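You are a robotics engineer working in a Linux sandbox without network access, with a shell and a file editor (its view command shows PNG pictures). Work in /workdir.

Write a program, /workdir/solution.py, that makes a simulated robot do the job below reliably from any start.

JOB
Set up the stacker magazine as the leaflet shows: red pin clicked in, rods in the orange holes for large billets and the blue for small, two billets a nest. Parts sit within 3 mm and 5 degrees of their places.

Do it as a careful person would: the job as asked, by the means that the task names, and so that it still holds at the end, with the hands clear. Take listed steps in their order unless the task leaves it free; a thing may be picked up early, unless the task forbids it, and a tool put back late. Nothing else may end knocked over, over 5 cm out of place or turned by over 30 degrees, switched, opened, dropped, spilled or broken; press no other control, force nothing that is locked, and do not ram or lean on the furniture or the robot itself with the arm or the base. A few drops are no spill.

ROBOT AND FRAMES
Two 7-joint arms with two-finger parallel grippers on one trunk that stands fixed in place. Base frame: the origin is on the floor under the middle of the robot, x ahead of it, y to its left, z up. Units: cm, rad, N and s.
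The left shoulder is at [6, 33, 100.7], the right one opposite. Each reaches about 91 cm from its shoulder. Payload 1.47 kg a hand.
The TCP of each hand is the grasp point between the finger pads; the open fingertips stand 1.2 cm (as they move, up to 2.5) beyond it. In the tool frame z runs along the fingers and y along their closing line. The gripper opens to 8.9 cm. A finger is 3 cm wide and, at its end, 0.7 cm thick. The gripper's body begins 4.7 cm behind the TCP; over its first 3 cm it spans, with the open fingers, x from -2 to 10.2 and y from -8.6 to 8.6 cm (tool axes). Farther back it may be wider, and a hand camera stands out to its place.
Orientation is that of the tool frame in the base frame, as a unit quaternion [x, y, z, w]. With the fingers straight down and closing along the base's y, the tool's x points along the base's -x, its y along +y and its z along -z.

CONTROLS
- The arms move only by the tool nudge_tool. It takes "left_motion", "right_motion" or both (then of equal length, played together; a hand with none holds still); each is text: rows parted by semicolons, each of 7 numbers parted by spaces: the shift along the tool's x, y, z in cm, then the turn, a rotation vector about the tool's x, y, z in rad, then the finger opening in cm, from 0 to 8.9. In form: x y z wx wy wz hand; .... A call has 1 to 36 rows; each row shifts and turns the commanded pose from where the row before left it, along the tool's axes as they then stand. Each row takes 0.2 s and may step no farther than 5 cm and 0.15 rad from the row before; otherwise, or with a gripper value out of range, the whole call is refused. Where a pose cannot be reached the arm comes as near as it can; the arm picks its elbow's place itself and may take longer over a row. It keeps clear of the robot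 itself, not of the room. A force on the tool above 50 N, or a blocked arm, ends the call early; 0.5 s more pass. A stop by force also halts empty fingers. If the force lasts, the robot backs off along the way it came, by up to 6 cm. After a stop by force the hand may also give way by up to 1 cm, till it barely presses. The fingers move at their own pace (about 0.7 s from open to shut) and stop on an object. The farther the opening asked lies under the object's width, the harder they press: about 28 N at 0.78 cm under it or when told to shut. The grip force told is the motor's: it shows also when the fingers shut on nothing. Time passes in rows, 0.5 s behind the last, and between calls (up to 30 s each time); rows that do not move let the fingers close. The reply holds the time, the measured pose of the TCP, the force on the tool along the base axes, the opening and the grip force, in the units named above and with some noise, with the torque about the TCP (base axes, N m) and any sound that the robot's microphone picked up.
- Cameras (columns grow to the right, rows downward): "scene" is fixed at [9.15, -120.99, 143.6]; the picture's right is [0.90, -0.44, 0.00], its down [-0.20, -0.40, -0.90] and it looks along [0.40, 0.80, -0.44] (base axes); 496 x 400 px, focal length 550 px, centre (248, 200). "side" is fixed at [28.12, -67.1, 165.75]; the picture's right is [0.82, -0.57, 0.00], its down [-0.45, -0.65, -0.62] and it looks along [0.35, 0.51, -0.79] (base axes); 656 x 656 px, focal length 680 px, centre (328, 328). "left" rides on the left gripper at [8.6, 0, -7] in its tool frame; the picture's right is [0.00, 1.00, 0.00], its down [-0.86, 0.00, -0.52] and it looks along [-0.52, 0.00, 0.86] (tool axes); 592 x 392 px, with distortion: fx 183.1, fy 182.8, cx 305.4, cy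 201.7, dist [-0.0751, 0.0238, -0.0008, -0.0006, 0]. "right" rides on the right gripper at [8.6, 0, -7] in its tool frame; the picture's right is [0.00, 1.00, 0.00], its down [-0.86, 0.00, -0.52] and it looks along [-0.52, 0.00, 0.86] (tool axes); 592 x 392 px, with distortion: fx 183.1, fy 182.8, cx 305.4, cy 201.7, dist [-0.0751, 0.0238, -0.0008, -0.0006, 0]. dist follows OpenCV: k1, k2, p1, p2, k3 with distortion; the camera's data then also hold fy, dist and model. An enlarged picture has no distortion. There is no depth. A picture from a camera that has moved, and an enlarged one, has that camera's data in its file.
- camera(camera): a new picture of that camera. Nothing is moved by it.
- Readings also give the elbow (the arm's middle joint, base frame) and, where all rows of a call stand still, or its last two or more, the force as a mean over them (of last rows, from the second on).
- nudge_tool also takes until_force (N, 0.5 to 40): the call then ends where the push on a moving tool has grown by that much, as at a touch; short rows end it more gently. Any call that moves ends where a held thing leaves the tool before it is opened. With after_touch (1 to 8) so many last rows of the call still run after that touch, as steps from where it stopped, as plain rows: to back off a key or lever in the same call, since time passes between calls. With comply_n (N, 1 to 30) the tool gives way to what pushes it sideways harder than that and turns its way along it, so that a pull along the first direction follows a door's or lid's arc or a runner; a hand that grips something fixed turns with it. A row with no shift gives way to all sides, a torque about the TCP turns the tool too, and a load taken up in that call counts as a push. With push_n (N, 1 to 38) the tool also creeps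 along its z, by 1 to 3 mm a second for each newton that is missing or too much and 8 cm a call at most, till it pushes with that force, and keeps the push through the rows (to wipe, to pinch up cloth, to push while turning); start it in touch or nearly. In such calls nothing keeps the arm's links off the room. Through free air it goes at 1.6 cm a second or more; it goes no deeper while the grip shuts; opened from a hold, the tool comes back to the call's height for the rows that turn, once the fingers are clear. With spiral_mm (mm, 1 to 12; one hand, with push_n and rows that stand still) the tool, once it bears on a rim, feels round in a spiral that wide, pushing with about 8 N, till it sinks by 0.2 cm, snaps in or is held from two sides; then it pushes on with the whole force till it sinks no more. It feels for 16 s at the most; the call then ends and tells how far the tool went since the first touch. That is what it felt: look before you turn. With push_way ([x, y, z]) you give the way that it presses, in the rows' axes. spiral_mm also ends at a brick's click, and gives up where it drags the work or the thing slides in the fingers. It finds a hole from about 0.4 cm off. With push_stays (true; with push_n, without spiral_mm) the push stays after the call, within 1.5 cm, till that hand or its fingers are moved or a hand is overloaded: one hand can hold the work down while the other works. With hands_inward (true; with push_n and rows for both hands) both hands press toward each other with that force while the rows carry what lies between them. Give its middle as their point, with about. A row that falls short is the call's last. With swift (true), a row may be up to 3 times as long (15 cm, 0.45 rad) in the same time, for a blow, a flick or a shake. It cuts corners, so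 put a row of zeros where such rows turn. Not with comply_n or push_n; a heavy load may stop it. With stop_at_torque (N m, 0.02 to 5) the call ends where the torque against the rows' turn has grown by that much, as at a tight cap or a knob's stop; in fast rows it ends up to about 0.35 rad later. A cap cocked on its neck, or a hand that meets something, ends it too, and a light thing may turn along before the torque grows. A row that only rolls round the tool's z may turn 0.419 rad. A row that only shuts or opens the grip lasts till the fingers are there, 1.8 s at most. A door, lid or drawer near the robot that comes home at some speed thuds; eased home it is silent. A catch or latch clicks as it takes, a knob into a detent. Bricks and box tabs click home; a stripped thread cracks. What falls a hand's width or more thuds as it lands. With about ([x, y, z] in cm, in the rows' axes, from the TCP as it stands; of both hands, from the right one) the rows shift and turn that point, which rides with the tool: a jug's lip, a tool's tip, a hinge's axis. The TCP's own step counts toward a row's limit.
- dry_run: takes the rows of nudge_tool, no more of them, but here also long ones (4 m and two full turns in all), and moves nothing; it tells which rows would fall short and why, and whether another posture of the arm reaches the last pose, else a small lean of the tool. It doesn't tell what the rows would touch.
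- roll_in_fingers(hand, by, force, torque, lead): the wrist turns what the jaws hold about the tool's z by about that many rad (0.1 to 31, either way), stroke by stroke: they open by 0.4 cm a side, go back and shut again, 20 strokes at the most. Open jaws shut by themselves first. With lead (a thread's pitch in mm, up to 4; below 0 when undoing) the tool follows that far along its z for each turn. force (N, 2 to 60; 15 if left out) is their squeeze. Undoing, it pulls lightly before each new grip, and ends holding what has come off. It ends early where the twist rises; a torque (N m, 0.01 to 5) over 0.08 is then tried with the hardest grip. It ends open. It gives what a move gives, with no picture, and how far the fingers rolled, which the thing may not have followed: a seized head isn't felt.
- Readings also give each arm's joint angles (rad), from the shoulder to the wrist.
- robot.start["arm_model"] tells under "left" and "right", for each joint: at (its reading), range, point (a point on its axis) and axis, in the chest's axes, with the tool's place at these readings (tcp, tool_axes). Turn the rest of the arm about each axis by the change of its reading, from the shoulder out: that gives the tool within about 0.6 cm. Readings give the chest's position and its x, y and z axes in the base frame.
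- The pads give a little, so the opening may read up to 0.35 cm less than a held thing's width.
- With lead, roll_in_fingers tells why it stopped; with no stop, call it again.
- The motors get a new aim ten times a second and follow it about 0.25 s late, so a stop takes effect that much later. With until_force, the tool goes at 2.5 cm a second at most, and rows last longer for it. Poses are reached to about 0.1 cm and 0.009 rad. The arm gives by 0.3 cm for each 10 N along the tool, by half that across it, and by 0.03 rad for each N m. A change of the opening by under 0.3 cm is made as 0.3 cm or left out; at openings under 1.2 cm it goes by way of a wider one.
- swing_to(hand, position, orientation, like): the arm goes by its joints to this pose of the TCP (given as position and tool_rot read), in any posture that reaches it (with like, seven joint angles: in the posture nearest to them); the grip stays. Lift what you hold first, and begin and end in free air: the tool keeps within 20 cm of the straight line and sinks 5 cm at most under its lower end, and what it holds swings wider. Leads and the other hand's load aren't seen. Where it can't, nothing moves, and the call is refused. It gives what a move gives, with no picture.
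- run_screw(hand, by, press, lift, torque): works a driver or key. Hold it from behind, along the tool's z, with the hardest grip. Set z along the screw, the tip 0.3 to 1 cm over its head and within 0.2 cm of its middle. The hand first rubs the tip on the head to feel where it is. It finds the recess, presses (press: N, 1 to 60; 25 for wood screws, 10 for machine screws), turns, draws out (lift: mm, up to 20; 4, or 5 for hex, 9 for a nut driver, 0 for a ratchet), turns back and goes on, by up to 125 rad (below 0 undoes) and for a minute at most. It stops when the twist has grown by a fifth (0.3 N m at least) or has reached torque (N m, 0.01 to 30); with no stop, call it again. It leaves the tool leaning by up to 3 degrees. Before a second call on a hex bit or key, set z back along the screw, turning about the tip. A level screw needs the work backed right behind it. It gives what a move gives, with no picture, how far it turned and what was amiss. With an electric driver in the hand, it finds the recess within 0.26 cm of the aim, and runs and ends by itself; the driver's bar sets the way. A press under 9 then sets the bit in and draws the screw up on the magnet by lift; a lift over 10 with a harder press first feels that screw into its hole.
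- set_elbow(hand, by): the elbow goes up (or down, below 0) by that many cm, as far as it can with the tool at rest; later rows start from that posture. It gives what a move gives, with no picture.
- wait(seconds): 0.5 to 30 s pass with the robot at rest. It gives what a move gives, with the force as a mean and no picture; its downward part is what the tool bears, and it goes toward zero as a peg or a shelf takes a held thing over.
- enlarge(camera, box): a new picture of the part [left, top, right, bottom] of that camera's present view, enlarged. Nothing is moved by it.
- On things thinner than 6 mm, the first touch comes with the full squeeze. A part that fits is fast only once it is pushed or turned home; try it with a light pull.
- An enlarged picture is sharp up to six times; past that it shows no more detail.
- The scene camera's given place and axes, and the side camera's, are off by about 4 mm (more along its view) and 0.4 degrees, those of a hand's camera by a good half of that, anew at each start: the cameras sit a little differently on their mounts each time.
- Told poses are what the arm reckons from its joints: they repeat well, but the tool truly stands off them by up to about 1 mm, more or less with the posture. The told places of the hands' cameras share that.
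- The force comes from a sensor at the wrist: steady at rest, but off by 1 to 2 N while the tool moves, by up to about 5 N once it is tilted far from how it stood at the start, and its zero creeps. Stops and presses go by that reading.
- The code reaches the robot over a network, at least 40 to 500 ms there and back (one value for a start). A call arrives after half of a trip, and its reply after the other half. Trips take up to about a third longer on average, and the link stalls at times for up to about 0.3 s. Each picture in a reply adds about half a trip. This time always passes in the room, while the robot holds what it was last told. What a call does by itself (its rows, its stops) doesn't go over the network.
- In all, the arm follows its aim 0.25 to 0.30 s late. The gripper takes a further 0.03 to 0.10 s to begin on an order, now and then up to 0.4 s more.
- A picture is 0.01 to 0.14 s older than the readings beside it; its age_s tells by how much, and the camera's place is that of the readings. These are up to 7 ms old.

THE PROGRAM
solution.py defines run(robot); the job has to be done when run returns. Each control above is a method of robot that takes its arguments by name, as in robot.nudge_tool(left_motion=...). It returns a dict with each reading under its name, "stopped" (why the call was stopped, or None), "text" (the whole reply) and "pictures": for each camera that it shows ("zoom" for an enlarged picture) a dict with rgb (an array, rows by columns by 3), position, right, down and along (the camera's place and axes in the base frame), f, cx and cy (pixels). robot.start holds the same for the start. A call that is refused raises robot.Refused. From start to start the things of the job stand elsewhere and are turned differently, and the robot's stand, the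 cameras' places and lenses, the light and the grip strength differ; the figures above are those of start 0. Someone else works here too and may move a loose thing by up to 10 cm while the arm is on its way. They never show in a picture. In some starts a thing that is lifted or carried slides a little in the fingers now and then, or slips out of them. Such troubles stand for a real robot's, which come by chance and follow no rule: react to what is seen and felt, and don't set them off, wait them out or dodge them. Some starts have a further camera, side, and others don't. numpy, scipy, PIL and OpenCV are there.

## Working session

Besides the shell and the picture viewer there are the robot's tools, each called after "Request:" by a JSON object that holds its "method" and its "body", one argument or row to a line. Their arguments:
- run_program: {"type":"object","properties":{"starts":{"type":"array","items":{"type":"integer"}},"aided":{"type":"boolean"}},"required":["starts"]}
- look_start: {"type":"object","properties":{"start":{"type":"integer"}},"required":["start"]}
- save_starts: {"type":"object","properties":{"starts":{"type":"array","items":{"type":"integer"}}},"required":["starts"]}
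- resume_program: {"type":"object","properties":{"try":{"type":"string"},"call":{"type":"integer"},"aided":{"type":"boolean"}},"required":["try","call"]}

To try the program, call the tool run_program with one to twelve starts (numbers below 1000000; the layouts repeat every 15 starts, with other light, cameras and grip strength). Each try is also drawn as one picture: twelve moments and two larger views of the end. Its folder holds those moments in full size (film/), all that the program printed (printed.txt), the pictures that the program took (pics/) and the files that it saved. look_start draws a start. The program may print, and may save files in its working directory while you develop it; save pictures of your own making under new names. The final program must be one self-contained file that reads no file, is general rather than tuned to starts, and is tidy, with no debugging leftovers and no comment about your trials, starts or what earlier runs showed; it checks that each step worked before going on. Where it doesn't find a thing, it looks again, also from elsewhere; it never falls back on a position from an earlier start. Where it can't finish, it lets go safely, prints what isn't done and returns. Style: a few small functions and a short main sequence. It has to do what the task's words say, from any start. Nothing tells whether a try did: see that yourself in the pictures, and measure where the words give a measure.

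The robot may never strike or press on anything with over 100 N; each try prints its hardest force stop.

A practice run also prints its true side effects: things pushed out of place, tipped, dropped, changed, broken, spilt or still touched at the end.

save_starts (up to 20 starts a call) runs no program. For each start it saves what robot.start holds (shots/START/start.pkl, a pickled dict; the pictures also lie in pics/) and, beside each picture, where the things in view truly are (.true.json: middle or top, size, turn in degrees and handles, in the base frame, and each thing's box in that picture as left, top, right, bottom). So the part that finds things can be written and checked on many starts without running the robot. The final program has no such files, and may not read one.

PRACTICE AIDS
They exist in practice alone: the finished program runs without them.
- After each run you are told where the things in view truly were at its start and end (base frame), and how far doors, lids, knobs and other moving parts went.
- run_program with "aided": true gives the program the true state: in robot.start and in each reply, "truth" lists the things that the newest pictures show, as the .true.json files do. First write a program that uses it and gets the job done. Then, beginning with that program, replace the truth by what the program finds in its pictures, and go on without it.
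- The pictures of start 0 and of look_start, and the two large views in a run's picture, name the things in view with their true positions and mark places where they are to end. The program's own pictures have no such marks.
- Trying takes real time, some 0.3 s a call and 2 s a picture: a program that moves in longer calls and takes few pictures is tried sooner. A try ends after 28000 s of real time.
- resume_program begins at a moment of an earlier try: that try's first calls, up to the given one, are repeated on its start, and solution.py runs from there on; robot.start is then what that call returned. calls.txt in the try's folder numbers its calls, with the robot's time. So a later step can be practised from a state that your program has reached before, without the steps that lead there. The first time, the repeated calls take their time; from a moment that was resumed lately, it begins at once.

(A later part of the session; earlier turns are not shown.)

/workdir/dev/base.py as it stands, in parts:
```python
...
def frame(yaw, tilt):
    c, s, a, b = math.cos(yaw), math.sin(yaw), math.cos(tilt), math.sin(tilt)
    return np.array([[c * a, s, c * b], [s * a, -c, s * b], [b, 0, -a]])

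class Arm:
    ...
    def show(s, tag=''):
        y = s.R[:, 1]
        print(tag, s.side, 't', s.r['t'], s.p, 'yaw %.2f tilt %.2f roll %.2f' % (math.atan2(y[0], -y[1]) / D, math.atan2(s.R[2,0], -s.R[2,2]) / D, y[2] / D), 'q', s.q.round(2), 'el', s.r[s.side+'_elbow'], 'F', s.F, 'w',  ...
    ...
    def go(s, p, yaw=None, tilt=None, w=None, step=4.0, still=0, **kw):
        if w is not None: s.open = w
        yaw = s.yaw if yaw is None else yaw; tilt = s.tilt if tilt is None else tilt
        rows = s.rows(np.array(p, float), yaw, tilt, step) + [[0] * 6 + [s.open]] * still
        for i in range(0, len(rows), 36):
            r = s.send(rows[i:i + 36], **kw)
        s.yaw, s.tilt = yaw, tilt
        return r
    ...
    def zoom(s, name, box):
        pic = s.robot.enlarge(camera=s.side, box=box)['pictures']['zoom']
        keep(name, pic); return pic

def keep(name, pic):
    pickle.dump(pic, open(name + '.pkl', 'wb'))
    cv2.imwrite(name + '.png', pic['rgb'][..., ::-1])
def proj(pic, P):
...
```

View /workdir/tmp/a.png

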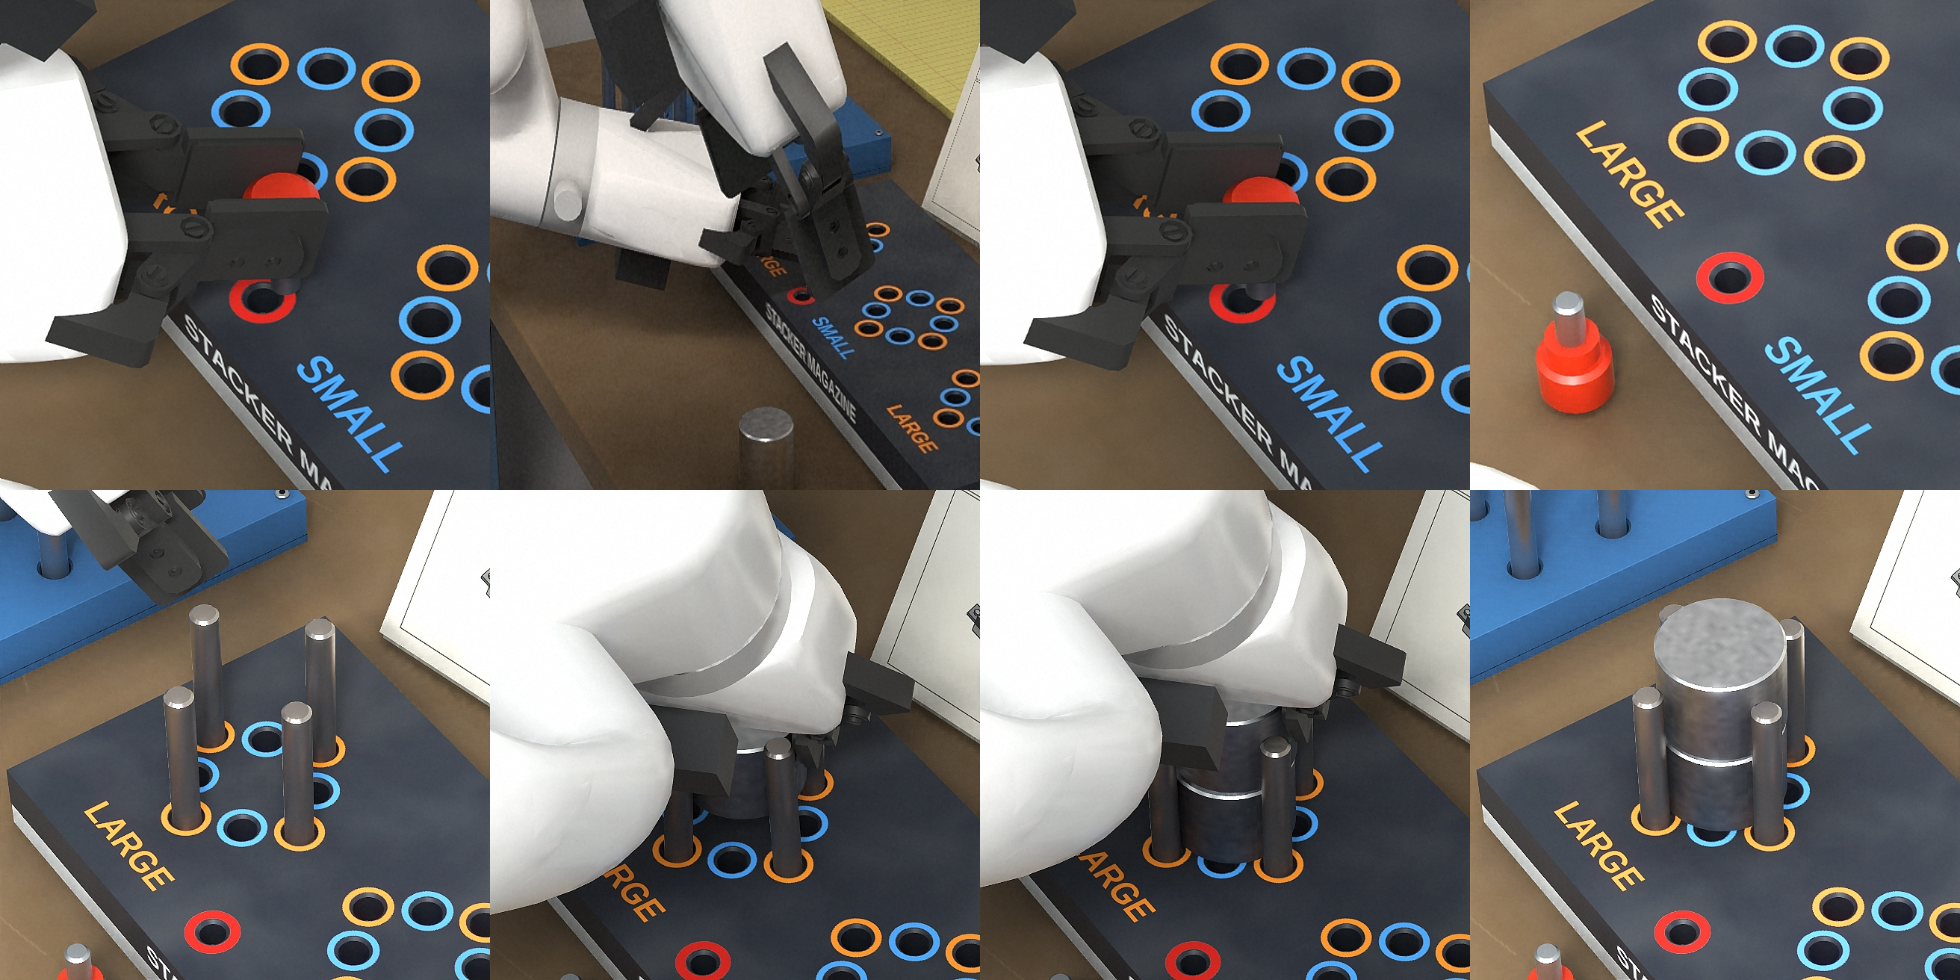

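View /workdir/tmp/b.png

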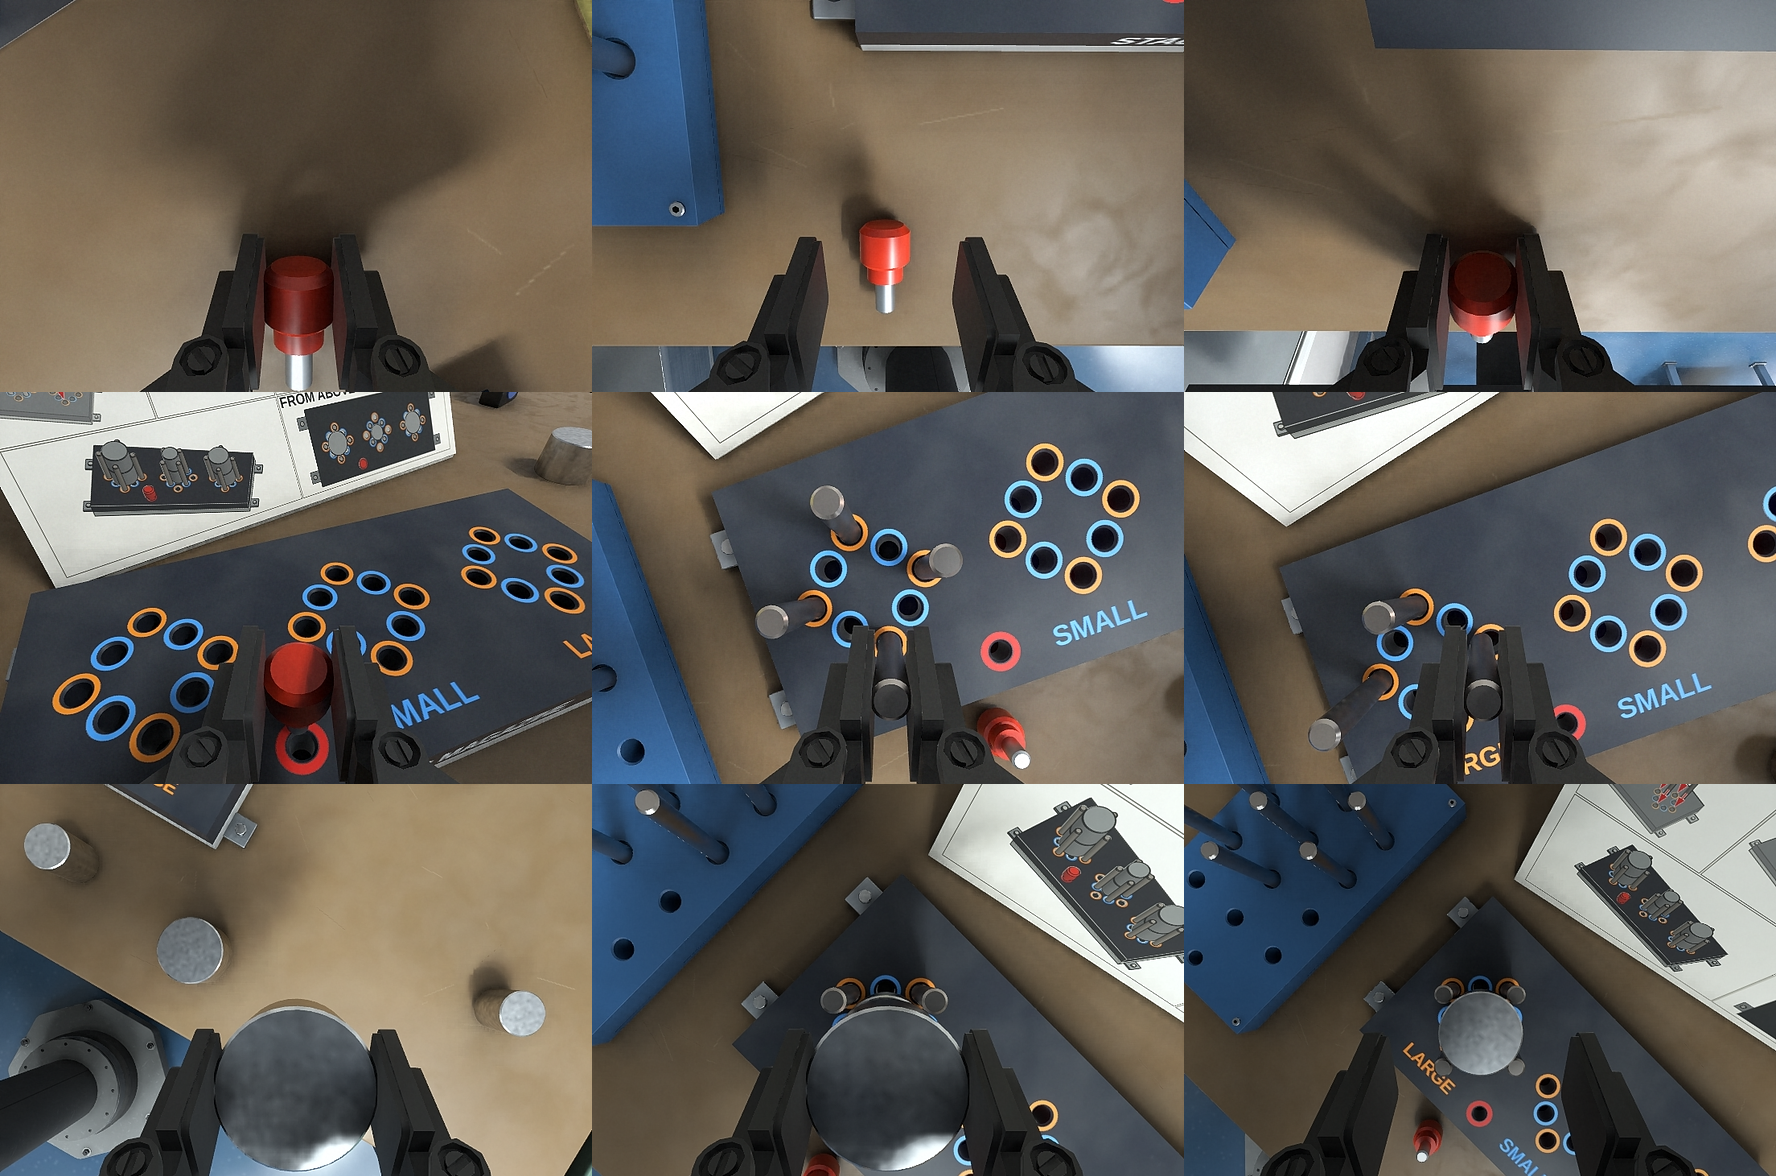

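```bash
cd /workdir
cat > dev/m4.py <<'EOF'
import sys; sys.path.insert(0,'dev')
from base import *
out=[]
for n,yaw,ax in (('g2scene',-25.9,0),('g3scene',63.9,1)):
    pic=pickle.load(open(f'runs/003_start0/{n}.pkl','rb')); R=frame(yaw*D,0); p=np.array([55.04,-15.02,95.0])
    k=28
    A,Z=np.meshgrid(np.arange(-11,13,1/k),np.arange(-22,4,1/k))
    P=p+A[...,None]*R[:,ax]+Z[...,None]*R[:,2]
    uv=proj(pic,P).astype(np.float32); im=cv2.remap(pic['rgb'],uv[...,0],uv[...,1],cv2.INTER_CUBIC)
    im=(255*(im/255.)**0.55).astype(np.uint8)
    for a in range(-10,13,2):
        for z in range(-22,4,2): cv2.circle(im,((a+11)*k,(z+22)*k),2,(255,0,0) if a*z==0 else (255,255,0),-1)
    out.append(im)
cv2.imwrite('tmp/a.png',np.hstack(out)[...,::-1])
EOF
python3 dev/m4.py
cat dev/base.py > solution.py; cat >> solution.py <<'EOF'
import json
def run(robot):
    L, R = Arm(robot, 'left'), Arm(robot, 'right')
    T = robot.start['truth']
    ry = np.mean([t['centre'][1] for t in T if t['name'] == 'guide rod']); py = ry - 32.5
    json.dump(T, open('truth.json', 'w'))
    W = [130, 85, 480, 317]; B = [155, 100, 455, 300]
    R.go([40, -33, 106], 20*D, 10*D); L.go([40, 30, 106], -20*D, 10*D)
    R.go([62, -32, 108], 0, 30*D, still=2); R.zoom('SR', W); keep('FR', robot.camera(camera='right')['pictures']['right'])
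    k = 0
    az = math.atan2(py + 33, 66)
    for dy, z, yaw, tilt in [(0, 92, 0, 30), (0, 90, 70, 20), (0, 90, -20, 50)]:
        Rm = frame(yaw*D + az/2, tilt*D); along = Rm @ [-0.518, 0, 0.855]
        p = np.array([71, py, 77.2]) - along * 24 - Rm @ [8.6, 0, -7]
        R.go(p, yaw*D + az/2, tilt*D, still=2); R.show('view'); R.zoom(f'R{k}', B); k += 1
    k = 0
    for t in T:
        if 'billet' in t['name'] and t['centre'][1] < 0:
            c = np.array(t['centre']); a = math.atan2(c[1] + 33, c[0] - 6)
            tilt = 30*D if np.hypot(c[0]-6, c[1]+33) < 80 else 45*D
            R.go([*R.p[:2], 93]); R.go([c[0]-1, c[1], 88], a, tilt, still=2); R.show('billet'); R.zoom(f'B{k}', B); k += 1
    R.go([40, -33, 106], 20*D, 10*D)
    L.go([62, 22, 108], 0, 30*D, still=2); L.zoom('SL', W); keep('FL', robot.camera(camera='left')['pictures']['left'])
    az = math.atan2(py - 33, 66); k = 0
    for dy, z, yaw, tilt in [(0, 92, 0, 30), (0, 90, -70, 20), (0, 90, 20, 50)]:
        Rm = frame(yaw*D + az/2, tilt*D); along = Rm @ [-0.518, 0, 0.855]
        p = np.array([71, py + 5, 77.2]) - along * 24 - Rm @ [8.6, 0, -7]
        L.go(p, yaw*D + az/2, tilt*D, still=2); L.show('view'); L.zoom(f'L{k}', B); k += 1
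    L.go([66, ry, 97], 0, 30*D, still=2); L.show('rack'); L.zoom('K0', B)
    L.go([62, ry+12, 97], 0, 30*D, still=2); L.show('rack'); L.zoom('K1', B)
    L.go([54, ry-16, 97], 0, 30*D, still=2); L.show('rack'); L.zoom('K2', B)
EOF
```

```text
(no output)
```

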